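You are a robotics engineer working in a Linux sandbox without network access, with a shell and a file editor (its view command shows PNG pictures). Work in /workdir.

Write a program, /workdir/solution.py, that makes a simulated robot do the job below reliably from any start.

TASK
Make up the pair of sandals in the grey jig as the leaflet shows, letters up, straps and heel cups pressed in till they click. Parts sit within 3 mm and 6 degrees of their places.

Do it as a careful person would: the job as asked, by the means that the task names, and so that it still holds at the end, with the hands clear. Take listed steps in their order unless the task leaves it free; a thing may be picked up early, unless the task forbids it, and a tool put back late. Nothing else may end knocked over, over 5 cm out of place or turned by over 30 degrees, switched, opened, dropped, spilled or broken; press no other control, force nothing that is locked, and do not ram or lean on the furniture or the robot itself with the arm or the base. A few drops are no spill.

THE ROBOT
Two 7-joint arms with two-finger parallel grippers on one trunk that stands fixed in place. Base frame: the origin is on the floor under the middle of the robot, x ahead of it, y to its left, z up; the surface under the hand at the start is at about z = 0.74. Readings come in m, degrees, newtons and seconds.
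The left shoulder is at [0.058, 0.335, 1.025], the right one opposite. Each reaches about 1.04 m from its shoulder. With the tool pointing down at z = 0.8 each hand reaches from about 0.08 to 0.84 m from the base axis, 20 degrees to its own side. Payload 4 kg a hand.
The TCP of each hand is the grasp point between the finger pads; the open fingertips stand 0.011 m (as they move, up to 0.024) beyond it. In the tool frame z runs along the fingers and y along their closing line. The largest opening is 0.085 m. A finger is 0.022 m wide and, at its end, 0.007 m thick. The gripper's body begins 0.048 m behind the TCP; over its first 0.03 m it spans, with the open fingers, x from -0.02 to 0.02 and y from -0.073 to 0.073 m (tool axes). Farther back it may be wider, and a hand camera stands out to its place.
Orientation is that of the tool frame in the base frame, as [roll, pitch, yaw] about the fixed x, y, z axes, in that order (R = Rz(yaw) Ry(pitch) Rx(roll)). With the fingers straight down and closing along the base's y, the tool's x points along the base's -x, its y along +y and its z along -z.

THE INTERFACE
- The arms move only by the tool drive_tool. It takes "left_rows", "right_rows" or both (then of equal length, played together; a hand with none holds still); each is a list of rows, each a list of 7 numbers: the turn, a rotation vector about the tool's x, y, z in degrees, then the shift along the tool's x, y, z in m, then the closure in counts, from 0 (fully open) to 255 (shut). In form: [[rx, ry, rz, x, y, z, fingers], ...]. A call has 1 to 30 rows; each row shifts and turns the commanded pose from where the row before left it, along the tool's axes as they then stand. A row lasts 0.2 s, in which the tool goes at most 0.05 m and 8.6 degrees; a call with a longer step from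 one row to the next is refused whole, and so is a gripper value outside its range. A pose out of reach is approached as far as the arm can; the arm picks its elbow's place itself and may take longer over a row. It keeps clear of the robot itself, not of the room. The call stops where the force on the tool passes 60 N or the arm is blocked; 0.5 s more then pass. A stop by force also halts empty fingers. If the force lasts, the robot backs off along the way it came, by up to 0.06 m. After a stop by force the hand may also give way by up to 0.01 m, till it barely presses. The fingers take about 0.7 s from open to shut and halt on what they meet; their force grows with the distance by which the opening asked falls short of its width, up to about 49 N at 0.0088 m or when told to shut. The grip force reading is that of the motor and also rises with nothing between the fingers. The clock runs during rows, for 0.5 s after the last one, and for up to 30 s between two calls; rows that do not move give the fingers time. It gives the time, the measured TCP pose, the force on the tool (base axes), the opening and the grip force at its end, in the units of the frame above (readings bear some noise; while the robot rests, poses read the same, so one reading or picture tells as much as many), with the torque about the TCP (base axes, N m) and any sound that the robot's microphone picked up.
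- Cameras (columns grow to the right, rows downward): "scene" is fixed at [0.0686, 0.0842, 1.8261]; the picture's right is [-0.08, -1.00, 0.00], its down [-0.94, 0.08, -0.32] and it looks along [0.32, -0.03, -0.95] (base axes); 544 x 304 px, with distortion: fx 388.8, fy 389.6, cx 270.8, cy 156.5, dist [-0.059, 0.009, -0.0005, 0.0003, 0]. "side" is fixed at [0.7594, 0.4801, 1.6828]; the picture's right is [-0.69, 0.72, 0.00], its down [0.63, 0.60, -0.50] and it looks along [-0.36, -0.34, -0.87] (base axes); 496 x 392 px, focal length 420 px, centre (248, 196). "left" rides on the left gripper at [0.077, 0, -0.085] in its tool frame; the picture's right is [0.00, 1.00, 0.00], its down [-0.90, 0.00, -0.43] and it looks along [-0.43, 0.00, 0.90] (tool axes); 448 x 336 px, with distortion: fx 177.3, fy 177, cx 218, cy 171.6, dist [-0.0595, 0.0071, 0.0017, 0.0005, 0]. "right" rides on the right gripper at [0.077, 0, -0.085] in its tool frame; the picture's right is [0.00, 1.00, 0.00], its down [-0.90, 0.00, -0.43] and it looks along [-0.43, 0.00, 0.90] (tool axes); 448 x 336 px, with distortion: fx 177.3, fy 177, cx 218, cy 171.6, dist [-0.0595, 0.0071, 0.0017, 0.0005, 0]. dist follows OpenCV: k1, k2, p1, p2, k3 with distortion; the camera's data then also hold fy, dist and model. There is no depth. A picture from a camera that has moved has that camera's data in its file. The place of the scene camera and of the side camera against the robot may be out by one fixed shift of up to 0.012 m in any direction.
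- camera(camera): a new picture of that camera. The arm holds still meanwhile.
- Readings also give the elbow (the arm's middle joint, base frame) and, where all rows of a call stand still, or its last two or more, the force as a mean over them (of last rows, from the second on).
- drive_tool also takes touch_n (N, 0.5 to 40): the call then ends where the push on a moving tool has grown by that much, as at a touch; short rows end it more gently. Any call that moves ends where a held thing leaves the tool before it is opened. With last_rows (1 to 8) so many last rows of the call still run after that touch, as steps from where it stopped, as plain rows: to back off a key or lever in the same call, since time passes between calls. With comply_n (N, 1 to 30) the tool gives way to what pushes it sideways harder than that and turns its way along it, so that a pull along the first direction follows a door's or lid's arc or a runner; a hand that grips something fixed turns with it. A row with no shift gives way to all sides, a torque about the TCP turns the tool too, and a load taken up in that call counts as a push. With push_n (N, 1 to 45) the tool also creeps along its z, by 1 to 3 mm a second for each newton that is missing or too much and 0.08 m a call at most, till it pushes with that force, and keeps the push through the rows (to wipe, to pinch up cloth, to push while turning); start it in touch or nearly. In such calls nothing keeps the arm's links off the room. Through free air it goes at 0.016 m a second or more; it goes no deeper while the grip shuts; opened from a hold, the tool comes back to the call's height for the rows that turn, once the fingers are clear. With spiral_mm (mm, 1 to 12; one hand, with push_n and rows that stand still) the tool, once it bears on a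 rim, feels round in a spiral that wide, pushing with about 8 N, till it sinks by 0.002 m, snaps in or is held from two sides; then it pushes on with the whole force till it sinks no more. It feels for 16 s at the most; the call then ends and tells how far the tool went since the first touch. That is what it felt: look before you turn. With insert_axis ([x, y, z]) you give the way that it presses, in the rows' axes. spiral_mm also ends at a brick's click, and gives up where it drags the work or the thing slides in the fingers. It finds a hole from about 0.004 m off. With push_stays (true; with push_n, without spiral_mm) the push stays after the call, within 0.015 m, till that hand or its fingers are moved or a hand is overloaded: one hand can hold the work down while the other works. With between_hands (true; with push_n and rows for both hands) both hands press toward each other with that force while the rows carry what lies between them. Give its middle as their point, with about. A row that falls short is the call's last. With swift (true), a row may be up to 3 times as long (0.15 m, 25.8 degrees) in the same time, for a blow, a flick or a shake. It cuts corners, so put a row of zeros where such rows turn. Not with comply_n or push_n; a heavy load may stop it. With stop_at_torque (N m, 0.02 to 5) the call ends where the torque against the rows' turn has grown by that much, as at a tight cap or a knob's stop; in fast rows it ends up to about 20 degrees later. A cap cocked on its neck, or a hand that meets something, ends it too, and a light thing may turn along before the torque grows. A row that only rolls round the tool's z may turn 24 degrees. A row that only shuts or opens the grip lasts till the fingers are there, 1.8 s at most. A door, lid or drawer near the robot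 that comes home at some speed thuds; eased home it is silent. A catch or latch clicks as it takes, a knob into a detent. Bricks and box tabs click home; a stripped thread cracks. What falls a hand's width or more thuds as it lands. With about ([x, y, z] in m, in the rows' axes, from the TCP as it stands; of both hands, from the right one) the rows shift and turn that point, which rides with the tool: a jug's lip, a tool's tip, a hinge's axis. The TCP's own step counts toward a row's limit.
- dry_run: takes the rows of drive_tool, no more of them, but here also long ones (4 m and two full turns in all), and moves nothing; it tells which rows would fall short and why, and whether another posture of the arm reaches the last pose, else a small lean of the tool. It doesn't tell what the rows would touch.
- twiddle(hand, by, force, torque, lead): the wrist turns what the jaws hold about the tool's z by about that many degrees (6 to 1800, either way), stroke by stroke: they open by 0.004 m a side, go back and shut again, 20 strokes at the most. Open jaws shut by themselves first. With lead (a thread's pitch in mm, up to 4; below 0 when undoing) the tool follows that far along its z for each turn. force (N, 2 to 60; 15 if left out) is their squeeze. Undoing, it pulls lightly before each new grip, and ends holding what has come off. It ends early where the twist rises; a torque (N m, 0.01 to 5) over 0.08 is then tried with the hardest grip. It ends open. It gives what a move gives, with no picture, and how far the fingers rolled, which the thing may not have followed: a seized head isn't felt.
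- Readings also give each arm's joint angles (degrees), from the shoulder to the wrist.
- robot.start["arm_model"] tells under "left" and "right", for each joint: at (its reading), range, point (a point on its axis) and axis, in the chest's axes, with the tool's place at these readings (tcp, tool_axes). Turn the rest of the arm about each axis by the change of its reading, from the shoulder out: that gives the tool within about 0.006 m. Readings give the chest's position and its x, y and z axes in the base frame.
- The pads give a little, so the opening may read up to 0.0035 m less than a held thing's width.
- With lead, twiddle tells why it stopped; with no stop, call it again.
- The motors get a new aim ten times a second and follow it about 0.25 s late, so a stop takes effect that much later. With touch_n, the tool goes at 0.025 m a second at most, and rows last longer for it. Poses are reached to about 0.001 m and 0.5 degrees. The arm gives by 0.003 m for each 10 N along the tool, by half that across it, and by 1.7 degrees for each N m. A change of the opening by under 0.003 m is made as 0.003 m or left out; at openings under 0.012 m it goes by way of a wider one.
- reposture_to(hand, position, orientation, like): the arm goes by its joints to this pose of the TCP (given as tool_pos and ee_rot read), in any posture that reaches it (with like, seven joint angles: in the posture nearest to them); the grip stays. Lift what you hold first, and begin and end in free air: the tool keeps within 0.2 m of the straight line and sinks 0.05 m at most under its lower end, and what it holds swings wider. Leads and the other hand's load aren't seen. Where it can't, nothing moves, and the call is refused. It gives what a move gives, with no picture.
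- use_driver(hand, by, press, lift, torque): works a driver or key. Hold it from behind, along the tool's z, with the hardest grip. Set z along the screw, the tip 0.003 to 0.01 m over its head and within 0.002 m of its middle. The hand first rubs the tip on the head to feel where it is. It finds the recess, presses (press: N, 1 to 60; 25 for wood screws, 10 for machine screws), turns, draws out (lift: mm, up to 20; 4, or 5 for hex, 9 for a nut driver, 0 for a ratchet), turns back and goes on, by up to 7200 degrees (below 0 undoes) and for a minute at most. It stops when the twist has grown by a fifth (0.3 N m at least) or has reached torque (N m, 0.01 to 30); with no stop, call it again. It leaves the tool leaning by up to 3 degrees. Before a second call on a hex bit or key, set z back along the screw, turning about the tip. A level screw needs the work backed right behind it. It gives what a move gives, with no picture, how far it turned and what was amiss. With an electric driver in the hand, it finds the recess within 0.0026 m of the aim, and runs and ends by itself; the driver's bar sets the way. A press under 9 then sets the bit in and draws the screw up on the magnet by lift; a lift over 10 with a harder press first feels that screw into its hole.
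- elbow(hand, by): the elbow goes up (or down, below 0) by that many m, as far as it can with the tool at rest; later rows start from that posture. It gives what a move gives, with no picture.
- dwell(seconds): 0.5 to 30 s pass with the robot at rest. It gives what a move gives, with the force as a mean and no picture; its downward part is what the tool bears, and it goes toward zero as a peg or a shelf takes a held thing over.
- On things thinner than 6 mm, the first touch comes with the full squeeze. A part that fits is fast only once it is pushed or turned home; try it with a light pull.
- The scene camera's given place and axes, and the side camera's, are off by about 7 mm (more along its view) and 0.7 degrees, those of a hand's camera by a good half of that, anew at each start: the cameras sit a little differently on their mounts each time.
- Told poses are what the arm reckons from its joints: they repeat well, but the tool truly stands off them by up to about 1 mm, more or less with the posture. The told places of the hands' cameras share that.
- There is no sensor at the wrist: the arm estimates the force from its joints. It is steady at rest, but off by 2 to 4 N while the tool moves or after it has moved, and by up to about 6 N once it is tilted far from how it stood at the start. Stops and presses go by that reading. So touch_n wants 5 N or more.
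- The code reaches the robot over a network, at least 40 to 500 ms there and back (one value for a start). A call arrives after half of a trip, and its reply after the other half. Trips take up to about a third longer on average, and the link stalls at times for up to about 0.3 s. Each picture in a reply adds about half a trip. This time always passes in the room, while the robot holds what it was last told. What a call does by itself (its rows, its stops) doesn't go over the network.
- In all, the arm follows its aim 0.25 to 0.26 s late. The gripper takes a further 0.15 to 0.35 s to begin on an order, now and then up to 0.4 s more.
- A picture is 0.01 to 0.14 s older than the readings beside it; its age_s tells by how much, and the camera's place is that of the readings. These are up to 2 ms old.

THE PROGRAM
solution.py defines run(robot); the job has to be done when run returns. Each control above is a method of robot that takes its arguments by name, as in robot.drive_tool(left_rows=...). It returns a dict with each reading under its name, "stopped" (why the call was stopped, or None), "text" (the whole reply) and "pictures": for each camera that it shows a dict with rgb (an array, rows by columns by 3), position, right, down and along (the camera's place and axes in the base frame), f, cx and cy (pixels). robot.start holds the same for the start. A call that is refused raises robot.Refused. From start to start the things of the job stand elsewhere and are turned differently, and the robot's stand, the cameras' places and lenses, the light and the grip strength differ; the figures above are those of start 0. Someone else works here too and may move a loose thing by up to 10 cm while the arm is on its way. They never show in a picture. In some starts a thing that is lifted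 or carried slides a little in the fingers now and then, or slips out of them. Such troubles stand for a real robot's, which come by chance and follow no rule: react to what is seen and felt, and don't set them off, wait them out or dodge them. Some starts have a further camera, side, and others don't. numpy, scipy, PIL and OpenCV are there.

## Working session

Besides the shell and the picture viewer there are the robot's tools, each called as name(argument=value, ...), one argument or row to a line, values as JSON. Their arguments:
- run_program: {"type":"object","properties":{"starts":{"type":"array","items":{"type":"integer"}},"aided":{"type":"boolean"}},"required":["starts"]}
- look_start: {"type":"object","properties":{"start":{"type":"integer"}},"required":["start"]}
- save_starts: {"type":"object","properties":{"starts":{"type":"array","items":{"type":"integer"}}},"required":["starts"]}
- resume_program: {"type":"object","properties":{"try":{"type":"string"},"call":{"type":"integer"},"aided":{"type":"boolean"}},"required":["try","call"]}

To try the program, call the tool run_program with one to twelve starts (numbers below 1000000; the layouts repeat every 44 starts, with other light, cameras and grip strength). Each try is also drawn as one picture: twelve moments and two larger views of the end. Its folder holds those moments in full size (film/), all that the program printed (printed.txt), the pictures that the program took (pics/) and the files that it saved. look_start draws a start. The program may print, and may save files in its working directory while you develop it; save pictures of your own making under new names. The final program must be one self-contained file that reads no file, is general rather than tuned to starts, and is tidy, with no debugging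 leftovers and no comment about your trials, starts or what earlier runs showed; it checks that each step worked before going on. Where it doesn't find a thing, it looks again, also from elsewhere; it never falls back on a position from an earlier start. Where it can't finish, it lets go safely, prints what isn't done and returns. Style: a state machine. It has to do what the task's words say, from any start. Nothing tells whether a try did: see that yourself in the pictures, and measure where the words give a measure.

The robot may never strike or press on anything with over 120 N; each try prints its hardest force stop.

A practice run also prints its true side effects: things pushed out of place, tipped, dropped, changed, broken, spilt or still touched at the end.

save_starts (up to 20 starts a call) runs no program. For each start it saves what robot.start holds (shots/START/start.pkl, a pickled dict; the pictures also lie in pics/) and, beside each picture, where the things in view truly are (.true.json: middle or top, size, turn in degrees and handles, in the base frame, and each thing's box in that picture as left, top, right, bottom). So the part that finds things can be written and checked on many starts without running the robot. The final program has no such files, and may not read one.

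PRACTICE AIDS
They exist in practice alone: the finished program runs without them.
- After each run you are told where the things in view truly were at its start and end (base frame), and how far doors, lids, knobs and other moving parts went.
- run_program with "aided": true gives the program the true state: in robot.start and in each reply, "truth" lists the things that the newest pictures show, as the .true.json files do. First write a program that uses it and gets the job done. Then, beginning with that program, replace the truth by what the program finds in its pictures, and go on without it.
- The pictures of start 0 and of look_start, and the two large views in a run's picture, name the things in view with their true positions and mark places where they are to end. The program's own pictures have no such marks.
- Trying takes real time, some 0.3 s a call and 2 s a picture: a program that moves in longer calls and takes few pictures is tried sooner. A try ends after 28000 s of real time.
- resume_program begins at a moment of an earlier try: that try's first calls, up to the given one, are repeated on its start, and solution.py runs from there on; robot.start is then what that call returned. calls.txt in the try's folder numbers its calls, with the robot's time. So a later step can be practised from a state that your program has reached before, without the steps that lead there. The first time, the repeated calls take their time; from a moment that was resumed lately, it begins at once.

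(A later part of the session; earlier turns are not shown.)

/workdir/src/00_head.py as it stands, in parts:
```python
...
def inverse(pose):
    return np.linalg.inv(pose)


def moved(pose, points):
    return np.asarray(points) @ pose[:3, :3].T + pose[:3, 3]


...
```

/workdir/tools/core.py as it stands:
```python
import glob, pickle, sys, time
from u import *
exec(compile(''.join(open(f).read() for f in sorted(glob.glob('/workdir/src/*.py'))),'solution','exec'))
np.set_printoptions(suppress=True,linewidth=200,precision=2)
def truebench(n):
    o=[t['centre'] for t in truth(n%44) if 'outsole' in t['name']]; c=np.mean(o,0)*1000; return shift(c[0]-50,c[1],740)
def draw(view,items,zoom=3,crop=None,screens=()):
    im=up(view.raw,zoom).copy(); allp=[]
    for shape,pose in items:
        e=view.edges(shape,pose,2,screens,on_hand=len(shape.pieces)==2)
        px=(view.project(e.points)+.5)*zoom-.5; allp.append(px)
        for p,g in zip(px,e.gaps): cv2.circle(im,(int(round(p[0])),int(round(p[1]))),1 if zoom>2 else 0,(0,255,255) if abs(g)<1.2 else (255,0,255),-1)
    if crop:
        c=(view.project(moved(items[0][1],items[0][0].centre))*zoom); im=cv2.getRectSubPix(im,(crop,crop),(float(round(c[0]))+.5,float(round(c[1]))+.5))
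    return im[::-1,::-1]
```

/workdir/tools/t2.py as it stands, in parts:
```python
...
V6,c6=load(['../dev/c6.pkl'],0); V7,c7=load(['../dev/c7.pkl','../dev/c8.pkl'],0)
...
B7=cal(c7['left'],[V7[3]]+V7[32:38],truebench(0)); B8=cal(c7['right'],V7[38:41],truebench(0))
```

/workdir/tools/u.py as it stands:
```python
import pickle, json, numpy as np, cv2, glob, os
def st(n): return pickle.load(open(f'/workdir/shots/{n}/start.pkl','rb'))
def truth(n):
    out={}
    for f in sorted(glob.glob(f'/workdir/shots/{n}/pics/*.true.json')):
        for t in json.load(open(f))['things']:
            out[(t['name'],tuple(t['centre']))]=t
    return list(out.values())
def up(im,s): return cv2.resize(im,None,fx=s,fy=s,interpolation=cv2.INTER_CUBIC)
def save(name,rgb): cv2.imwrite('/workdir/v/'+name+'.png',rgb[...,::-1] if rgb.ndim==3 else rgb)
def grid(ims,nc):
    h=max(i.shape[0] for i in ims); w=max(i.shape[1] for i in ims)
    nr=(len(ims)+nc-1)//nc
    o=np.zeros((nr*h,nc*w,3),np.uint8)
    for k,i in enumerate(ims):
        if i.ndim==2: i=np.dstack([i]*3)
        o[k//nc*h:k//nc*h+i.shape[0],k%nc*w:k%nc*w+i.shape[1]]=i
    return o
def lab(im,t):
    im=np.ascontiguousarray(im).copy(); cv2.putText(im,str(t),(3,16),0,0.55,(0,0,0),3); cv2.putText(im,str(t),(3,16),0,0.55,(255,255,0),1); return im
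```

```bash
cd /workdir; cat tools/t2.py tools/t3.py; cat dev/lib0.py dev/lib1.py dev/e4.py
```

```text
from core import *
import copy
def load(files,B):
    P=[p for f in files for p in pickle.load(open(f,'rb'))]; cams={h:Camera() for h in HANDS}
    V=[View(p,cams[p['cam']],1000*p['pose_'+p['cam']][2]) for p in P]
    for v,p in zip(V,P): v.tag=p['tag']; v.hand=p['cam']; v.truth=p['truth']
    return V,cams
V6,c6=load(['../dev/c6.pkl'],0); V7,c7=load(['../dev/c7.pkl','../dev/c8.pkl'],0)
def cal(cam,vs,B):
    b,s=calibrate(cam,vs,B); e=inverse(CAMERA_MOUNT)@cam.mount
    if __name__=='__main__': print(rotation_vector(e),e[:3,3],(b-B)[:3,3],rotation_vector(b),s,np.nanstd(vs[0].edges(pad_shape(85),vs[0].tool,2,on_hand=True).gaps))
    return b
B6=cal(c6['left'],V6[:3],truebench(2)); B6=cal(c6['left'],V6[:7],truebench(2)); B6=cal(c6['left'],V6[:16],truebench(2))
B7=cal(c7['left'],[V7[3]]+V7[32:38],truebench(0)); B8=cal(c7['right'],V7[38:41],truebench(0))
from t2 import *
for V,c,B in((V6[:1],c6['left'],B6),([V7[3]],c7['left'],B7),([V7[38]],c7['right'],B8)):
    v=V[0]; p=moved(B,np.array([(x,y,12) for x in np.linspace(-100,100,9) for y in np.linspace(-110,110,15)])); g=np.median(v.sample(v.project(p[v.sees(p)])[None])[0],0); c.gains=(JIG_TINT*g.mean()/g).astype(np.float32)
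def lying(B,c,heading,shape): return B@shift(c)@turn(Z,heading)@turn(Y,90)@shift(-shape.centre)
def best(shape,poses,views,B):
    r=[fit(shape,p,views,[(B,FIXTURES)]) for p in poses]; return max(r,key=lambda a:a[1].support())[0]
def vis(V,X_,d=260): return [v for v in V if v.sees(X_[None])[0] and length(v.eye-X_)<d]
def shapefit(make,par,fixed,groups,its=10):
    par=np.array(par,float); free=np.flatnonzero(~np.array(fixed,bool).ravel()); p0=par.copy()
    for it in range(its):
        sh=make(par); D=[]
        for k in free:
            q=par.copy(); q.ravel()[k]+=0.1; D.append((make(q).vertices-sh.vertices)/0.1)
        D=np.array(D); rows=[];gaps=[]; reach=5 if it<4 else 2
        for gi,g in enumerate(groups):
            e=Edges.joined([v.edges(sh,g[0],reach,g[2]) for v in g[1]]); loc=moved(inverse(g[0]),e.points)
            d=length(loc[:,None]-sh.vertices[None]); w=1/(d+.3)**4; w/=w.sum(1,keepdims=True)
            Js=np.einsum('nv,kvc,nc->nk',w,D,e.slopes@g[0][:3,:3],optimize=True); Jp=np.zeros((len(loc),6*len(groups))); Jp[:,6*gi:6*gi+6]=e.jacobian(moved(g[0],sh.centre))
            rows.append(np.c_[Js,Jp,np.ones(len(loc))]); gaps.append(e.gaps)
        s=robust_step(np.vstack(rows),np.concatenate(gaps),reach/4,np.r_[np.full(len(free),1.),np.full(6*len(groups),.1),1.])
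        par.ravel()[free]+=s[:len(free)]
        for gi,g in enumerate(groups): g[0]=nudged(g[0],s[len(free)+6*gi:][:6],moved(g[0],sh.centre))
    gp=np.concatenate(gaps); print(np.round(par,1).tolist(),'swell',s[-1].round(2),'sd',np.nanstd(gp).round(2),'found',np.isfinite(gp).mean().round(2),'size',np.ptp(sh.vertices,axis=0),[len(g[1]) for g in groups])
    return make(par)
ims=[]; fx=np.zeros((6,2)); fx[0]=1; fx[5,0]=1; S6=[(B6,FIXTURES)]; S7=[(B7,FIXTURES)];S8=[(B8,FIXTURES)]
def half(sh): return sh.line[0:11:2,1:]
sh=SHAPES['red strap']; G=[]
for B,c,V,S in((B6,(-146,36,7),V6,S6),(B6,(139,82,10),V6,S6),(B8,(-156,-98,7),V7[38:42],S8),(B8,(-113,-195,22),V7[47:],S8)):
    vs=vis(V,moved(B,c)); G.append([best(sh,[lying(B,c,a,sh) for a in range(0,360,20)],vs,B),vs,S])
sh=shapefit(lambda p:Strap('red',p),half(sh),fx,G); ims+=[draw(V6[16],[(sh,G[0][0])],4,400),draw(V6[10],[(sh,G[1][0])],4,400)]
sh=SHAPES['yellow strap']; G=[]
for B,c,V,S in((B6,(-186,282,7),V6,S6),(B6,(-108,-27,19),V6,S6)):
    vs=vis(V,moved(B,c)); G.append([best(sh,[lying(B,c,a,sh) for a in range(0,360,20)],vs,B),vs,S])
sh=shapefit(lambda p:Strap('yellow',p),half(sh),fx,G); ims+=[draw(V6[16],[(sh,G[1][0])],4,400)]
sh=SHAPES['blue strap']; G=[]
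for B,c,V,S in((B6,(-112,279,22),V6,S6),(B8,(-112,-280,22),V7[38:],S8)):
    vs=vis(V,moved(B,c)); G.append([best(sh,[B@shift(c)@turn(Z,90)],vs,B),vs,S])
sh=shapefit(lambda p:Strap('blue',p),half(sh),fx,G); ims+=[draw(V6[13],[(sh,G[0][0])],6,400)]; print([moved(inverse(B),g[0][:3,3]) for B,g in zip((B6,B8),G)])
sh=SHAPES['heel cup']; G=[]
for B,c,a,V,S in((B6,(-112,468,24),-103,V6,S6),(B8,(-112,-345,28),-90,V7[38:],S8),(B7,(-112,345,28),-90,V7[8:28],S7)):
    vs=[v for v in vis(V,moved(B,c))]; G.append([best(sh,[B@shift(c)@turn(Z,a)@shift(-sh.centre)],vs,B),vs,S])
par=np.array([sh.sections[:,:2].mean(1),sh.sections[:,2:].mean(1)]); par=np.array([[(19, 4, 0), (19, -8, 0), (17.5, -20, 0), (14, -31, 0), (8, -38.5, 0), (0, -40.5, 0)],[(20, 4, 14), (21, -8, 19), (19.5, -21, 24), (16, -33, 28), (9, -41, 30), (0, -43.5, 30)]]); fx=np.zeros(par.shape); fx[0,:,2]=1; fx[:,5,0]=1; fx[:,1:4,1]=1; fx[:,4,0]=1
sh=shapefit(lambda p:Cup(*p),par,fx,G,14); ims+=[draw(V6[i],[(sh,G[0][0])],4,400) for i in(18,20,22,15)]; print([(moved(inverse(B),g[0][:3,3]),rotation_vector(g[0])) for B,g in zip((B6,B8,B7),G)])
save('a',grid(ims,4))
import numpy as np, pickle, os, time
from scipy.spatial.transform import Rotation as Rot
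def Rz(a): return Rot.from_euler('z',a,degrees=True).as_matrix()
def Ry(a): return Rot.from_euler('y',a,degrees=True).as_matrix()
def Rx(a): return Rot.from_euler('x',a,degrees=True).as_matrix()
DOWN=np.diag([-1.,1,-1])
CAM=np.array([0.077,0,-0.085]); ALONG=np.array([-0.431,0,0.9024])
class Bot:
    def __init__(s,robot):
        s.r=robot; s.last=robot.start; s.g={'left':0,'right':0}; s.pics=[]
        s.cmd={h:s.pose(h) for h in s.g}
    def pose(s,h):
        return np.array(s.last[h+'_tool_pos'],float),Rot.from_euler('xyz',s.last[h+'_ee_rot'],degrees=True).as_matrix()
    def rows(s,p0,R0,p1,R1,g,step=0.045,ang=8):
        rv=Rot.from_matrix(R0.T@R1).as_rotvec()
        n=max(1,int(np.ceil(max(np.linalg.norm(p1-p0)/step,np.degrees(np.linalg.norm(rv))/ang))))
        out=[];R=R0
        for i in range(n):
            out.append([*np.degrees(rv/n).tolist(),*(R.T@(p1-p0)/n).tolist(),g]); R=R@Rot.from_rotvec(rv/n).as_matrix()
        return out
    def go(s,h,p=None,R=None,g=None,step=0.045,ang=8,v=True,**kw):
        p0,R0=s.cmd[h]
        p=p0 if p is None else np.array(p,float); R=R0 if R is None else R
        if g is not None: s.g[h]=g
        rows=s.rows(p0,R0,p,R,s.g[h],step,ang)
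        for i in range(0,len(rows),30):
            s.last=s.r.drive_tool(**{h+'_rows':rows[i:i+30]},**kw)
            if s.last['stopped']: break
        s.cmd[h]=(p,R) if not s.last['stopped'] and 'push_n' not in kw else s.pose(h)
        q,Q=s.pose(h)
        if v: print(h,'t',s.last['time'],'at',q,'err',np.round((q-p)*1000,1),np.round(np.degrees(Rot.from_matrix(Q@R.T).as_rotvec()),2),'F',s.last[h+'_contact_force'],'w',s.last[h+'_width'],s.last[h+'_grasp_force'],s.last['stopped'],s.last.get('sound'),list(s.last.get('pictures',{})))
        return s.last
    def snap(s,c,tag=''):
        r=s.r.camera(camera=c); p=dict(r['pictures'][c]); p['tag']=tag; p['cam']=c
        for h in ('left','right'):
            p['pose_'+h]=(r.get(h+'_tool_pos',s.last[h+'_tool_pos']),r.get(h+'_ee_rot',s.last[h+'_ee_rot']),s.last[h+'_width'],s.last[h+'_joint angles'])
        p['truth']=r.get('truth'); s.pics.append(p); return r
    def view(s,h,target,dist,yaw,tilt=25.5,tag='',**kw):
        R=Rz(yaw)@Ry(-(tilt-25.5))@DOWN
        s.go(h,np.array(target)-R@(CAM+dist*ALONG),R,**kw); return s.snap(h,tag)
    def dump(s): pickle.dump(s.pics,open('pics.pkl','wb'))
_a=np.radians(25.5); MOUNT=np.array([[0,1,0],[-np.cos(_a),0,-np.sin(_a)],[-np.sin(_a),0,np.cos(_a)]]).T
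def tip(w): return 0.011+np.sqrt(0.0575**2-(w/2-0.0055)**2)-0.044
def cnt(w): return float(np.clip(228*(1-w/0.085),0,255))
class Bot2(Bot):
    def __init__(s,robot):
        s.bias={h:np.zeros(3) for h in('left','right')}; Bot.__init__(s,robot)
        if 'left_tool_pos' not in s.last: s.last=robot.dwell(seconds=0.5)
        for h in s.bias:
            p=robot.camera(camera=h)['pictures'][h]; R=np.array([p['right'],p['down'],p['along']]).T@MOUNT.T
            s.bias[h]=p['position']-R@CAM-s.pose(h)[0]
    def pose(s,h):
        p,R=Bot.pose(s,h); return p+s.bias[h],R
    def say(s,h,tag):
        L=s.last; extra=[l for l in L['text'].split('\n') if not l.startswith(('left','right','chest','time'))]
        print(tag,'t',L['time'],np.round((s.pose(h)[0]-s.B)*1000,1),'F',L[h+'_contact_force'],'w',L[h+'_width'],L[h+'_grasp_force'],*extra)
    def mv(s,h,p=None,R=None,g=None,tag=None,**kw):
        s.cmd[h]=s.pose(h); s.go(h,None if p is None else s.B+p,R,g,v=False,**kw)
        if tag or s.last['stopped']: s.say(h,tag)
    def grip(s,h,g,tag=None):
        s.g[h]=g; s.last=s.r.drive_tool(**{h+'_rows':[[0]*6+[g]]*2})
        if tag: s.say(h,tag)
    def tr(s,name,tag=''):
        r=s.r.camera(camera='side') if 0 else s.lastpic
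        for t in r.get('truth') or []:
            if name in t['name']: print('   truth',t['name'],np.round((np.array(t['centre'])-s.B)*1000),t['yaw'],t['tilt'])
    def snap(s,c,tag=''):
        s.lastpic=Bot.snap(s,c,tag); return s.lastpic
def run(robot):
    b=Bot2(robot); b.B=np.array([0.485,0.06,0.74]); Z=np.array([0,0,1.]); R180=Rz(179.9)@DOWN
    b.g['left']=255
    try:
        h='left'; b.grip(h,0)
        for p in([0.0,0.23,0.09],[0.0,0.36,0.09],[-0.08,0.30,0.12],[0.06,0.30,0.12]):
            b.mv(h,p,R180); b.snap(h,'rack')
        b.mv(h,[0.05,0.3,0.10],Rz(90)@DOWN); b.snap(h,'rack')
        b.mv(h,[-0.05,0.33,0.30],Rz(90)@DOWN); b.snap(h,'high')
        h='right'
        p0,R0=b.pose(h)
        for rows in ([[0,0,-170,0,0,0,0]],[[0,0,170,0,0,0,0],[0,0,0,0.5,0,0,0],[0,0,0,-0.5,0,0,0]],[[0,0,170,0,0,0,0]],[[0,0,0,0,0.55,0,0]]):
            r=robot.dry_run(right_rows=rows); print({k:v for k,v in r.items() if k not in('truth','pictures')})
        b.mv(h,[-0.15,-0.1,0.14],Rz(-90)@DOWN); b.snap(h,'look'); b.mv(h,[-0.17,-0.13,0.10],Rz(-179)@DOWN); b.snap(h,'look'); b.mv(h,[-0.17,-0.06,0.10],Rz(-179)@DOWN); b.snap(h,'look')
        # strap frame: z to crown, x up
        c=Rz(-5)@[1,0,0]; Rs=np.c_[Z,np.cross(c,Z),c]; ps=np.array([-0.156,-0.098,0.007])-c*0.0043
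        t=np.radians(32); tz=-np.array([np.cos(t),0,np.sin(t)]); tx=np.array([-np.sin(t),0,np.cos(t)]); Rg=np.c_[tx,np.cross(tz,tx),tz]
        c1=np.array([-0.006,0,0.011]); pg=c1-0.011*tx-tip(0.056)*tz
        R=Rs@Rg; p=ps+Rs@pg
        b.mv(h,p+Z*0.08,R,255*(1-0.066/0.085)); b.mv(h,p+Z*0.02,R,tag='pre'); b.snap(h,'pre'); b.mv(h,p,R,touch_n=10,step=0.004); b.grip(h,255,'grip'); b.snap(h,'grip'); print(b.last['right_joint angles'])
        b.mv(h,p+Z*0.02,R,step=0.005); b.mv(h,p+Z*0.12,R,tag='up'); b.snap(h,'held'); b.tr('red')
        # into the right holder, approaching from the middle
        Rt=Rz(-90); pt=np.array([-0.112,-0.1805,0.015]); R2=Rt@Rg; p2=pt+Rt@pg
        b.mv(h,p+Z*0.15,Rz(-179)@DOWN); b.snap(h,'held')
        b.mv(h,p+Z*0.15,Rz(180)@Rg,tag='turned'); b.snap(h,'held'); b.tr('red'); print(b.last['right_joint angles'])
        Rt=Rz(90); R2=Rt@Rg; p2=pt+Rt@pg
        b.mv(h,p2+Z*0.12,R2,tag='over');  print(b.last['right_joint angles']); b.mv(h,p2+Z*0.025,R2); b.mv(h,p2+Z*0.025,R2,tag='hover'); b.snap(h,'hover'); b.tr('red')
        b.mv(h,p2+Z*0.009,R2,touch_n=10,step=0.002,tag='in'); b.grip(h,255*(1-0.066/0.085),'open'); b.mv(h,p2+Z*0.05,R2); b.snap(h,'done'); b.tr('red')
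        b.mv(h,[-0.1,-0.2,0.15],R2); b.mv(h,[-0.1,-0.2,0.15],Rz(-179)@DOWN)
        for p in([-0.12,-0.25,0.11],[-0.14,-0.42,0.11],[-0.16,-0.34,0.11],[0.0,-0.35,0.08],[0.03,-0.292,0.08],[0.0,-0.22,0.08],[-0.02,-0.06,0.12]):
            b.mv(h,p,Rz(-179)@DOWN); b.snap(h,'right')
        b.mv(h,[0.05,-0.25,0.10],Rz(-90)@DOWN); b.snap(h,'right'); b.mv(h,[0.05,-0.3,0.10],Rz(-20)@DOWN); b.snap(h,'right'); b.mv(h,[0.0,-0.3,0.3],Rz(-20)@DOWN); b.snap(h,'high')
    finally: b.dump()
```

```bash
cd /workdir; python3 tools/lay.py | head -150; cat tools/lay.py
```

```text
0 [0.535 0.06 ] 16 True [0.0, 0.0] (336, 448, 3) 177.3 177.3 (304, 544, 3) 388.8 [0.0686 0.0842 1.8261]
1 [ 0.585 -0.09 ] 16 True [0.0, 0.0] (336, 448, 3) 177.3 177.3 (304, 544, 3) 393.1 [ 0.0077 -0.0954  1.8276]
2 [0.585 0.06 ] 16 True [0.0, 0.0] (336, 448, 3) 177.3 177.3 (304, 544, 3) 388.8 [ 0.2267 -0.1152  1.8694]
3 [0.535 0.01 ] 16 True [0.0, 0.0] (336, 448, 3) 177.3 177.3 (304, 544, 3) 393.1 [ 5.2000e-03 -1.2000e-03  1.8293e+00]
4 [0.585 0.01 ] 16 True [0.0, 0.0] (336, 448, 3) 177.3 177.3 (304, 544, 3) 393.1 [-0.0773 -0.0186  2.1172]
5 [0.685 0.06 ] 16 True [0.0, 0.0] (336, 448, 3) 177.3 177.3 (304, 544, 3) 299.0 [0.6547 0.2994 1.8099]
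6 [ 0.635 -0.04 ] 16 True [0.0, 0.0] (336, 448, 3) 177.3 177.3 (304, 544, 3) 314.4 [ 0.6674 -0.0515  1.8493]
7 [0.685 0.01 ] 16 True [0.0, 0.0] (336, 448, 3) 177.3 177.3 (304, 544, 3) 302.0 [0.7622 0.1343 1.8409]
8 [0.635 0.06 ] 16 True [0.0, 0.0] (336, 448, 3) 177.3 177.3 (304, 544, 3) 393.1 [0.112  0.2433 2.2113]
9 [0.635 0.01 ] 16 True [0.0, 0.0] (336, 448, 3) 177.3 177.3 (304, 544, 3) 373.9 [ 0.2875 -0.0611  1.8892]
10 [ 0.585 -0.04 ] 16 True [0.0, 0.0] (336, 448, 3) 177.3 177.3 (304, 544, 3) 374.9 [ 0.6151 -0.0156  1.8806]
11 [0.585 0.01 ] 16 True [0.0, 0.0] (336, 448, 3) 177.3 177.3 (304, 544, 3) 393.1 [1.0580e-01 1.0000e-04 1.8726e+00]
12 [0.635 0.01 ] 16 True [0.0, 0.0] (336, 448, 3) 177.3 177.3 (304, 544, 3) 344.1 [0.7198 0.1661 1.8611]
13 [0.635 0.01 ] 16 True [0.0, 0.0] (336, 448, 3) 177.3 177.3 (304, 544, 3) 311.1 [0.2889 0.0019 1.875 ]
14 [ 0.535 -0.04 ] 16 True [0.0, 0.0] (336, 448, 3) 177.3 177.3 (304, 544, 3) 393.1 [ 0.1039 -0.1588  1.8604]
15 [ 0.685 -0.09 ] 16 True [0.0, 0.0] (336, 448, 3) 177.3 177.3 (304, 544, 3) 393.1 [0.7966 0.1311 2.208 ]
16 [0.585 0.01 ] 16 True [0.0, 0.0] (336, 448, 3) 177.3 177.3 (304, 544, 3) 393.1 [0.1366 0.014  1.8657]
17 [0.535 0.11 ] 16 True [0.0, 0.0] (336, 448, 3) 177.3 177.3 (304, 544, 3) 335.6 [0.2266 0.1184 1.8793]
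18 [0.635 0.11 ] 16 True [0.0, 0.0] (336, 448, 3) 177.3 177.3 (304, 544, 3) 329.7 [0.6985 0.3114 1.8503]
19 [ 0.535 -0.04 ] 16 True [0.0, 0.0] (336, 448, 3) 177.3 177.3 (304, 544, 3) 393.1 [-0.0356  0.0288  1.8225]
20 [ 0.635 -0.09 ] 16 True [0.0, 0.0] (336, 448, 3) 177.3 177.3 (304, 544, 3) 366.2 [1.2800e-01 1.8000e-03 1.8139e+00]
21 [0.535 0.01 ] 16 True [0.0, 0.0] (336, 448, 3) 177.3 177.3 (304, 544, 3) 389.2 [ 2.2440e-01 -2.0000e-04  1.8564e+00]
22 [ 0.585 -0.09 ] 16 True [0.0, 0.0] (336, 448, 3) 177.3 177.3 (304, 544, 3) 385.5 [ 0.0904 -0.1108  1.8286]
23 [ 0.485 -0.04 ] 16 True [0.0, 0.0] (336, 448, 3) 177.3 177.3 (304, 544, 3) 387.8 [ 0.0065 -0.2026  1.8188]
24 [0.635 0.11 ] 16 True [0.0, 0.0] (336, 448, 3) 177.3 177.3 (304, 544, 3) 291.3 [0.6433 0.3548 1.8391]
25 [ 0.485 -0.09 ] 16 True [0.0, 0.0] (336, 448, 3) 177.3 177.3 (304, 544, 3) 319.2 [ 0.3072 -0.2458  1.8709]
26 [ 0.635 -0.09 ] 16 True [0.0, 0.0] (336, 448, 3) 177.3 177.3 (304, 544, 3) 393.1 [ 0.1326 -0.0333  1.8521]
27 [0.685 0.06 ] 16 True [0.0, 0.0] (336, 448, 3) 177.3 177.3 (304, 544, 3) 387.2 [ 0.162  -0.0433  1.7999]
28 [ 0.685 -0.09 ] 16 True [0.0, 0.0] (336, 448, 3) 177.3 177.3 (304, 544, 3) 288.7 [ 0.3197 -0.3899  1.8292]
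29 [0.685 0.06 ] 16 True [0.0, 0.0] (336, 448, 3) 177.3 177.3 (304, 544, 3) 382.8 [0.2155 0.4089 2.1367]
30 [ 0.635 -0.09 ] 16 True [0.0, 0.0] (336, 448, 3) 177.3 177.3 (304, 544, 3) 261.1 [0.6138 0.0547 1.8663]
31 [ 0.635 -0.04 ] 16 True [0.0, 0.0] (336, 448, 3) 177.3 177.3 (304, 544, 3) 348.9 [0.2678 0.0364 1.8482]
32 [0.535 0.11 ] 16 True [0.0, 0.0] (336, 448, 3) 177.3 177.3 (304, 544, 3) 387.7 [0.056  0.2494 1.8434]
33 [0.535 0.06 ] 16 True [0.0, 0.0] (336, 448, 3) 177.3 177.3 (304, 544, 3) 393.1 [ 0.0736 -0.0597  1.8089]
34 [ 0.585 -0.09 ] 16 True [0.0, 0.0] (336, 448, 3) 177.3 177.3 (304, 544, 3) 370.1 [ 0.2044 -0.0537  1.8593]
35 [0.585 0.06 ] 16 True [0.0, 0.0] (336, 448, 3) 177.3 177.3 (304, 544, 3) 369.2 [ 0.104  -0.1064  1.7983]
36 [0.485 0.01 ] 16 True [0.0, 0.0] (336, 448, 3) 177.3 177.3 (304, 544, 3) 393.1 [-0.0173  0.0365  1.8221]
37 [0.535 0.06 ] 16 True [0.0, 0.0] (336, 448, 3) 177.3 177.3 (304, 544, 3) 358.5 [0.2156 0.0249 1.8948]
38 [ 0.585 -0.04 ] 16 True [0.0, 0.0] (336, 448, 3) 177.3 177.3 (304, 544, 3) 389.6 [ 0.1528 -0.0657  1.8314]
39 [ 0.635 -0.09 ] 16 True [0.0, 0.0] (336, 448, 3) 177.3 177.3 (304, 544, 3) 393.1 [ 0.6111 -0.0131  1.8913]
40 [0.685 0.01 ] 16 True [0.0, 0.0] (336, 448, 3) 177.3 177.3 (304, 544, 3) 384.5 [0.804  0.0369 1.8703]
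41 [0.485 0.01 ] 16 True [0.0, 0.0] (336, 448, 3) 177.3 177.3 (304, 544, 3) 370.6 [ 0.1247 -0.2506  1.8232]
42 [0.635 0.01 ] 16 True [0.0, 0.0] (336, 448, 3) 177.3 177.3 (304, 544, 3) 359.9 [ 0.1712 -0.054   1.8318]
43 [ 0.535 -0.04 ] 16 True [0.0, 0.0] (336, 448, 3) 177.3 177.3 (304, 544, 3) 293.0 [ 0.6197 -0.1931  1.898 ]
left sandal outsole 44
   (0, 190, 30, 0, 0)x44
left sandal midsole 44
   40:(0,278,23,0,0) 16:(-4,282,23,1,0) 13:(-4,284,23,-4,0) 39:(-2,285,23,0,0) 41:(-8,285,23,0,0) 10:(-4,288,23,-4,0) 35:(-10,289,23,0,0) 26:(-4,291,23,0,0) (0, 292, 23, 0, 0)x26 36:(-9,294,23,-1,0) 5:(0,295,23,1,0) 24:(-7,295,23,-7,0) 11:(-2,297,23,7,0) 37:(-2,297,23,-4,0) 31:(-10,299,23,-4,0) 8:(-8,301,23,-3,0) 15:(-9,302,23,-2,0) 30:(-8,303,23,1,0) 33:(-10,304,23,-1,0)
left sandal footbed 44
   20:(-9,384,24,-4,0) 32:(-3,387,24,3,0) 42:(-1,387,24,0,0) 14:(0,388,24,-1,0) 13:(-3,389,24,7,0) 18:(-3,390,24,1,0) 1:(-8,391,24,-5,0) 15:(-7,391,24,1,0) 0:(-5,392,24,-2,0) 12:(-2,392,24,1,0) 25:(-3,392,24,6,0) 3:(-7,393,24,1,0) (0, 394, 24, 0, 0)x23 4:(-5,394,24,-4,0) 7:(-9,394,24,-4,0) 21:(-1,396,24,5,0) 23:(-10,396,24,3,0) 11:(-9,397,24,0,0) 31:(-8,399,24,2,0) 35:(-4,399,24,0,0) 43:(-1,378,22,-1,20) 40:(-2,381,23,-1,21)
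orange heel cushion 88
   29:(-193,-458,5,120,0) 21:(-142,-456,5,-37,0) 22:(-226,-456,5,-22,0) 23:(-126,-456,5,21,0) 3:(-184,-455,5,-27,0) 5:(-195,-455,5,131,0) 33:(-204,-455,5,53,0) 39:(-219,-453,5,170,0) 36:(-125,-450,5,-76,0) 43:(-222,-448,5,-19,0) 42:(-228,-441,5,-48,0) 9:(-161,-416,20,119,0) 34:(-163,-416,20,-54,0) 13:(-148,-402,20,147,0) 1:(-225,-386,5,70,0) 37:(-159,-341,20,-109,0) 41:(-221,-334,5,34,0) 26:(-157,-330,20,-160,0) 12:(-218,-325,5,-91,0) 25:(-213,-270,5,172,0) 27:(-218,-244,5,-142,0) 7:(-169,-242,20,-11,0) 14:(-168,-238,20,114,0) 8:(-147,-228,20,91,0) 30:(-180,-198,20,-159,0) 38:(-219,-194,5,142,0) 19:(-167,-192,20,30,0) 31:(-227,-192,5,-71,0) 16:(-171,-191,20,90,0) 4:(-151,-188,20,-36,0) 32:(-174,-166,20,-84,0) 11:(-173,-138,5,-150,0) 15:(-203,-106,5,32,0) 0:(-45,-92,17,-75,0) 24:(-39,-70,17,-20,0) 16:(-87,-45,17,-11,0) 31:(-39,-21,17,-81,0) 43:(-32,26,17,-69,0) 27:(-77,50,17,-18,0) 38:(-86,62,17,68,0) 2:(-227,111,5,-61,0) 25:(-152,120,17,21,0) 35:(-204,134,5,-143,0) 12:(-203,137,5,-155,0) 41:(-149,139,5,-63,0) 7:(-222,155,5,134,0) 18:(-225,197,5,-75,0) 3:(-159,220,20,-36,0) 8:(-221,224,5,-59,0) 5:(-180,225,20,7,0) 19:(-162,237,20,6,0) 37:(-224,264,5,11,0) 9:(-220,265,5,-44,0) 21:(-226,298,5,35,0) 11:(-223,307,5,2,0) 0:(-213,318,5,-61,0) 13:(-214,367,5,123,0) 33:(-227,369,5,-124,0) 4:(-221,376,5,49,0) 28:(-214,376,5,-119,0) 29:(-216,396,5,100,0) 40:(-157,400,20,163,0) 26:(-130,403,20,-99,0) 14:(-226,409,5,-180,0) 42:(-218,410,5,99,0) 6:(-133,422,20,30,0) 17:(-220,451,5,-62,0) 15:(-8,454,5,-175,0) 20:(31,457,5,2,0) 24:(-34,458,5,-21,0) 10:(-174,460,5,94,0) 30:(-53,461,5,92,0) 22:(-169,463,5,-168,0) 32:(-107,463,5,-38,0) 34:(-150,464,5,-99,0) 1:(-140,465,5,98,0) 36:(-119,466,5,-57,0) 39:(-136,468,5,-58,0) 40:(-103,-27,19,-88,10) 17:(-213,-347,9,-7,23)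 18:(-155,-444,12,-180,50) 6:(-209,-423,12,164,53) 35:(-200,-443,12,20,56) 20:(-192,-443,12,168,60) 28:(-117,-186,11,82,96) 10:(-96,-438,5,-105,180) 2:(-99,-207,5,-76,180) 23:(-164,465,5,6,180)
right sandal outsole 44
   (0, -190, 30, 0, 0)x44
right sandal midsole 44
   42:(-1,-305,23,-2,0) 18:(-3,-302,23,0,0) 23:(-1,-295,23,6,0) 20:(-9,-293,23,1,0) (0, -292, 23, 0, 0)x28 40:(-1,-291,23,-6,0) 7:(-2,-289,23,3,0) 25:(-3,-289,23,-3,0) 12:(-5,-288,23,-4,0) 26:(-8,-287,23,-2,0) 29:(-6,-285,23,5,0) 21:(-2,-283,23,2,0) 13:(-5,-282,23,-3,0) 8:(-4,-281,23,-2,0) 39:(-9,-279,23,-2,0) 16:(-9,-278,23,-1,0) 38:(-8,-277,23,-1,0)
right sandal footbed 44
   1:(-5,-397,24,-5,0) 8:(-4,-396,24,0,0) 16:(-2,-396,24,0,0) (0, -394, 24, 0, 0)x23 25:(-8,-394,24,-2,0) 30:(-5,-394,24,5,0) 7:(-5,-391,24,-3,0) 27:(-10,-391,24,5,0) 33:(-4,-391,24,-1,0) 5:(-2,-390,24,3,0) 29:(-4,-390,24,4,0) 38:(-4,-390,24,-4,0) 40:(-1,-390,24,-2,0) 14:(-1,-388,24,2,0) 4:(-8,-387,24,4,0) 6:(-8,-387,24,-2,0) 28:(-1,-386,24,4,0) 19:(0,-385,24,-1,0) 34:(-3,-385,24,4,0) 24:(-5,-381,24,1,0) 12:(-1,-383,23,3,21) 15:(-2,-380,23,0,21)
red strap 88
   (-162, -181, 26, -90, 3)x8 (-162, 179, 26, -90, 3)x5 39:(-198,-208,24,-147,7) 12:(-104,275,19,-159,50) 28:(-209,-168,13,162,56) 28:(-168,61,16,9,58) 8:(-216,-186,15,0,69) 30:(-189,-435,16,-130,71) 43:(104,-500,7,55,90) 10:(-210,-433,7,19,90) 14:(-225,-407,7,165,90) 13:(-232,-361,7,164,90) 40:(-219,-166,7,-25,90) 27:(21,-124,19,-94,90) 34:(-171,-123,7,15,90) 41:(-183,-123,7,20,90) 16:(74,-122,7,133,90) 17:(-199,-116,7,-71,90) 7:(-222,-107,7,-102,90) 25:(-216,-106,7,-55,90) 36:(-198,-103,7,142,90) 4:(-194,-101,7,-105,90) 5:(-191,-99,7,162,90) 32:(-194,-99,7,-6,90) 0:(-206,-98,7,175,90) 24:(-205,-97,7,-49,90) 12:(-200,-96,7,-164,90) 18:(92,-87,7,23,90) 38:(-204,-83,7,-153,90) 9:(-225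,-76,7,177,90) 31:(-195,-63,7,161,90) 42:(-216,-63,7,6,90) 3:(-207,-51,7,-27,90) 22:(-191,-38,7,-31,90) 15:(-228,-36,7,-165,90) 11:(-198,-35,7,-25,90) 10:(-191,-34,7,-168,90) 23:(-221,-29,7,-71,90) 35:(-196,-27,7,117,90) 43:(-194,-15,7,-68,90) 26:(-200,-6,7,-169,90) 22:(94,3,7,166,90) 1:(-227,23,7,177,90) 2:(-196,36,7,125,90) 33:(-199,36,7,-153,90) 13:(-223,46,7,129,90) 39:(-190,54,7,-23,90) 15:(-224,61,7,144,90) 6:(-204,65,7,39,90) 11:(-192,69,7,151,90) 16:(-193,78,7,-12,90) 42:(-190,79,7,154,90) 19:(-214,92,7,4,90) 35:(-208,92,7,-104,90) 27:(-229,93,7,-179,90) 29:(-198,102,7,-147,90) 20:(-205,104,7,-103,90) 34:(-193,106,7,165,90) 21:(-209,109,7,73,90) 36:(-183,118,7,-31,90) 0:(-177,127,7,-56,90) 23:(64,127,7,-178,90) 4:(-208,138,7,14,90) 1:(-195,139,7,53,90) 33:(-226,139,7,172,90) 17:(-106,156,7,-136,90) 19:(-215,170,7,-2,90) 20:(-225,182,7,-130,90) 31:(-230,222,7,-177,90) 6:(-228,263,7,-173,90) 14:(-204,330,22,176,90) 40:(-171,474,7,163,90) 9:(-127,479,7,-137,90) 37:(-169,480,7,180,90) 3:(-119,481,7,-27,90) 26:(-68,495,7,-149,90) 2:(89,82,10,5,97)
yellow strap 88
   (-162, -231, 30, -90, 3)x13 (-162, 229, 30, -90, 3)x8 14:(-198,-321,26,-6,35) 4:(-96,289,19,-171,45) 5:(-219,-299,13,-180,63) 26:(-139,150,16,112,65) 40:(-136,152,16,118,67) 43:(-180,84,13,-180,68) 0:(-206,-395,18,-8,69) 6:(-169,136,15,90,70) 17:(-182,-434,17,-120,73) 34:(-213,-185,17,178,78) 29:(-136,439,17,60,80) 4:(-225,-469,7,177,90) 38:(-229,-368,7,133,90) 31:(-227,-351,7,-142,90) 7:(-230,-199,7,-174,90) 33:(-203,-133,7,104,90) 11:(-219,-132,7,171,90) 42:(-209,-128,7,-87,90) 3:(-201,-126,7,-118,90) 16:(-171,-126,7,76,90) 30:(-199,-126,7,138,90) 28:(-203,-113,7,-14,90) 35:(-201,-111,7,-108,90) 21:(-216,-107,7,-126,90) 43:(-201,-106,7,-42,90) 6:(-207,-105,7,-17,90) 8:(-227,-96,7,160,90) 19:(-195,-93,7,176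,90) 39:(-231,-81,7,176,90) 1:(-196,-74,7,73,90) 27:(-199,-41,7,63,90) 32:(-207,-38,7,-154,90) 40:(-192,-36,7,-102,90) 2:(-158,-27,19,-163,90) 18:(-202,-10,7,173,90) 7:(-210,-7,7,-119,90) 25:(-211,-6,7,-118,90) 9:(-232,11,7,174,90) 12:(-196,16,7,148,90) 19:(-198,16,7,95,90) 8:(-216,69,7,5,90) 5:(-201,89,7,-41,90) 10:(-195,98,7,-29,90) 24:(-152,98,19,-50,90) 37:(-194,100,7,-22,90) 30:(-226,112,7,150,90) 38:(-207,113,7,135,90) 23:(-195,121,7,86,90) 3:(-200,126,7,46,90) 41:(-227,126,7,-178,90) 18:(-203,130,7,52,90) 36:(-198,199,22,-10,90) 2:(-236,282,7,-175,90) 42:(-232,286,7,155,90) 1:(-232,299,7,156,90) 16:(-203,340,22,171,90) 20:(-194,384,22,-178,90) 13:(-223,428,7,-151,90) 39:(-218,448,7,-70,90) 17:(-122,458,7,26,90) 15:(-90,468,7,16,90) 12:(-96,473,7,153,90) 22:(18,476,7,93,90) 28:(53,479,7,-29,90) 11:(-201,480,7,-139,90) 32:(-196,45,10,174,95) 25:(-123,-156,12,32,101)
blue strap 88
   (-162, -282, 35, -90, 3)x43 (-162, 278, 35, -90, 3)x44 5:(-161,-278,35,-90,4)
green heel cup 88
   (-162, -345, 28, -90, 0)x39 29:(-206,-127,24,150,0) 26:(-193,-126,24,-115,0) 27:(-177,-122,24,-94,0) 37:(-207,-105,24,-58,0) 16:(-187,-22,24,-148,0) 41:(-203,29,24,-51,0) 31:(-200,100,24,-24,0) 17:(-195,132,24,-53,0) (-162, 345, 28, -90, 0)x33 2:(-162,468,24,-103,0) 19:(-132,469,24,81,0) 37:(-101,472,24,167,0) 18:(-52,476,24,2,0) 28:(-114,477,24,38,0) 14:(-187,478,24,146,0) 8:(-74,479,24,1,0) 16:(-169,457,23,125,7)
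from u import *
from collections import defaultdict
D=defaultdict(list)
for n in range(44):
    T=truth(n); d=st(n)
    o=[t for t in T if 'outsole' in t['name']]
    c=np.mean([t['centre'] for t in o],0) if len(o)==2 else None
    c=np.round((c[:2]-[0.035,0.01])/0.05)*0.05+[0.035,0.01]
    print(n,c,len(T),'side' in d['pictures'],[t['yaw'] for t in o],d['pictures']['left']['rgb'].shape,d['pictures']['left']['f'],d['pictures']['right']['f'],d['pictures']['scene']['rgb'].shape,d['pictures']['scene']['f'],d['pictures']['scene']['position'])
    for t in T:
        p=np.round((np.array(t['centre'])-[c[0],c[1],0.74])*1000).astype(int)
        D[t['name']].append((n,*p.tolist(),int(t['yaw']),t['tilt']))
for k,v in D.items():
    print(k,len(v))
    g=defaultdict(list)
    for r in v: g[r[1:]].append(r[0])
    print('  ',' '.join(f"{a}x{len(b)}" if len(b)>1 else f"{b[0]}:{a}".replace(' ','') for a,b in sorted(g.items(),key=lambda ab:(ab[0][4],ab[0][1]))))
```

View /workdir/start0/pics/000_scene.png

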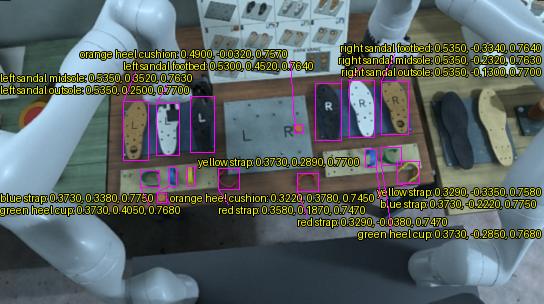

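```bash
cd /workdir/tools; cat > t4.py <<'EOF'
from t2 import *
ims=[lab(V6[i].raw[::-1,::-1],'6:%d'%i) for i in (0,3,10,13,16,20)]+[lab(V7[i].raw[::-1,::-1],'7:%d %s'%(i,V7[i].tag)) for i in (9,12,15,18,21,29)]
save('a',grid(ims,4))
for i,v in enumerate(V7): print(i,v.hand,v.tag,moved(inverse(B7),v.tool[:3,3]),round(v.opening,1),end=' | ')
EOF
python3 t4.py
```

```text
0 right g0 [   3.95 -184.11  216.71] 85.1 | 1 right g90 [   4.01 -183.9   216.73] 85.1 | 2 right w0 [   4.01 -183.8   216.63] 85.1 | 3 left w0 [ -1.66 -51.85 157.82] 85.1 | 4 right w120 [   3.91 -183.9   216.74] 85.1 | 5 left w120 [ -1.66 -51.84 157.73] 45.3 | 6 right w255 [   3.91 -183.8   216.74] 85.1 | 7 left w255 [ -1.66 -51.84 157.73] 0.0 | 8 left left sandal outsole held [ 76.38 188.35 129.57] 34.0 | 9 left left sandal outsole hover [26.04 60.5  48.1 ] 34.0 | 10 left left sandal outsole done [26.49 60.33 98.88] 78.9 | 11 left left sandal midsole held [ 76.05 290.44 128.81] 69.9 | 12 left left sandal midsole hover [26.77 60.71 54.82] 69.9 | 13 left left sandal midsole done [26.02 60.56 98.64] 79.1 | 14 left left sandal footbed held [ 70.87 389.74 128.41] 69.7 | 15 left left sandal footbed hover [26.33 60.57 62.23] 69.7 | 16 left left sandal footbed done [26.25 60.8  99.11] 79.1 | 17 left cushion held [-164.87  316.43  129.1 ] 21.2 | 18 left cushion hover [-65.52  60.57  76.36] 21.2 | 19 left cushion done [-64.78  60.71  99.22] 38.0 | 20 left yellow held [-114.55  227.61  127.35] 54.5 | 21 left yellow hover [10.08 60.81 77.37] 54.5 | 22 left yellow done [10.64 60.42 99.13] 64.9 | 23 left yellow pressed [ 10.55  60.17 114.54] 0.0 | 24 left blue held [-112.75  277.87  129.27] 46.5 | 25 left blue hover [-21.93  60.88  79.38] 46.5 | 26 left blue done [-22.56  61.12  97.34] 60.0 | 27 left blue pressed [-22.43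  60.86 114.92] 0.0 | 28 left cup held [-113.27  333.37  128.85] 43.2 | 29 left cup hover [-56.19  60.81  79.33] 44.9 | 30 left cup done [-56.88  60.26  98.81] 58.4 | 31 left cup pressed [-83.74  61.69 119.34] 0.0 | 32 left rack [ -1.28 227.19  90.  ] 85.1 | 33 left rack [ -1.88 358.33  88.49] 85.1 | 34 left rack [-80.68 298.24 117.31] 85.1 | 35 left rack [ 57.43 298.23 118.94] 85.1 | 36 left rack [ 48.3  297.85  98.75] 85.1 | 37 left high [-50.2  329.12 297.75] 85.1 | 38 right look [-151.51 -101.72  137.78] 85.1 | 39 right look [-171.01 -132.93   98.7 ] 85.1 | 40 right look [-172.22  -61.22   97.98] 85.1 | 41 right pre [-150.45 -101.32   41.5 ] 66.5 | 42 right grip [-150.15 -100.62   22.6 ] 55.7 | 43 right held [-149.68 -100.74  142.36] 55.7 | 44 right held [-149.56 -101.15  171.37] 55.7 | 45 right held [-149.23 -100.78  172.34] 55.7 | 46 right hover [-113.74 -166.82   50.96] 55.7 | 47 right done [-113.39 -166.08   75.92] 66.0 | 48 right right [-122.23 -252.64  108.55] 66.5 | 49 right right [-139.61 -421.49  109.79] 66.5 | 50 right right [-161.96 -341.83  108.17] 66.0 | 51 right right [  -1.99 -352.55   78.39] 66.0 | 52 right right [  27.62 -293.     77.91] 66.0 | 53 right right [  -0.57 -222.64   78.22] 66.0 | 54 right right [-21.94 -60.13 118.28] 66.0 | 55 right right [  48.66 -252.77   98.52] 66.5 | 56 right right [  47.66 -302.53   98.11] 66.5 | 57 right high [  -0.52 -302.6   299.01] 66.5 | 
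```

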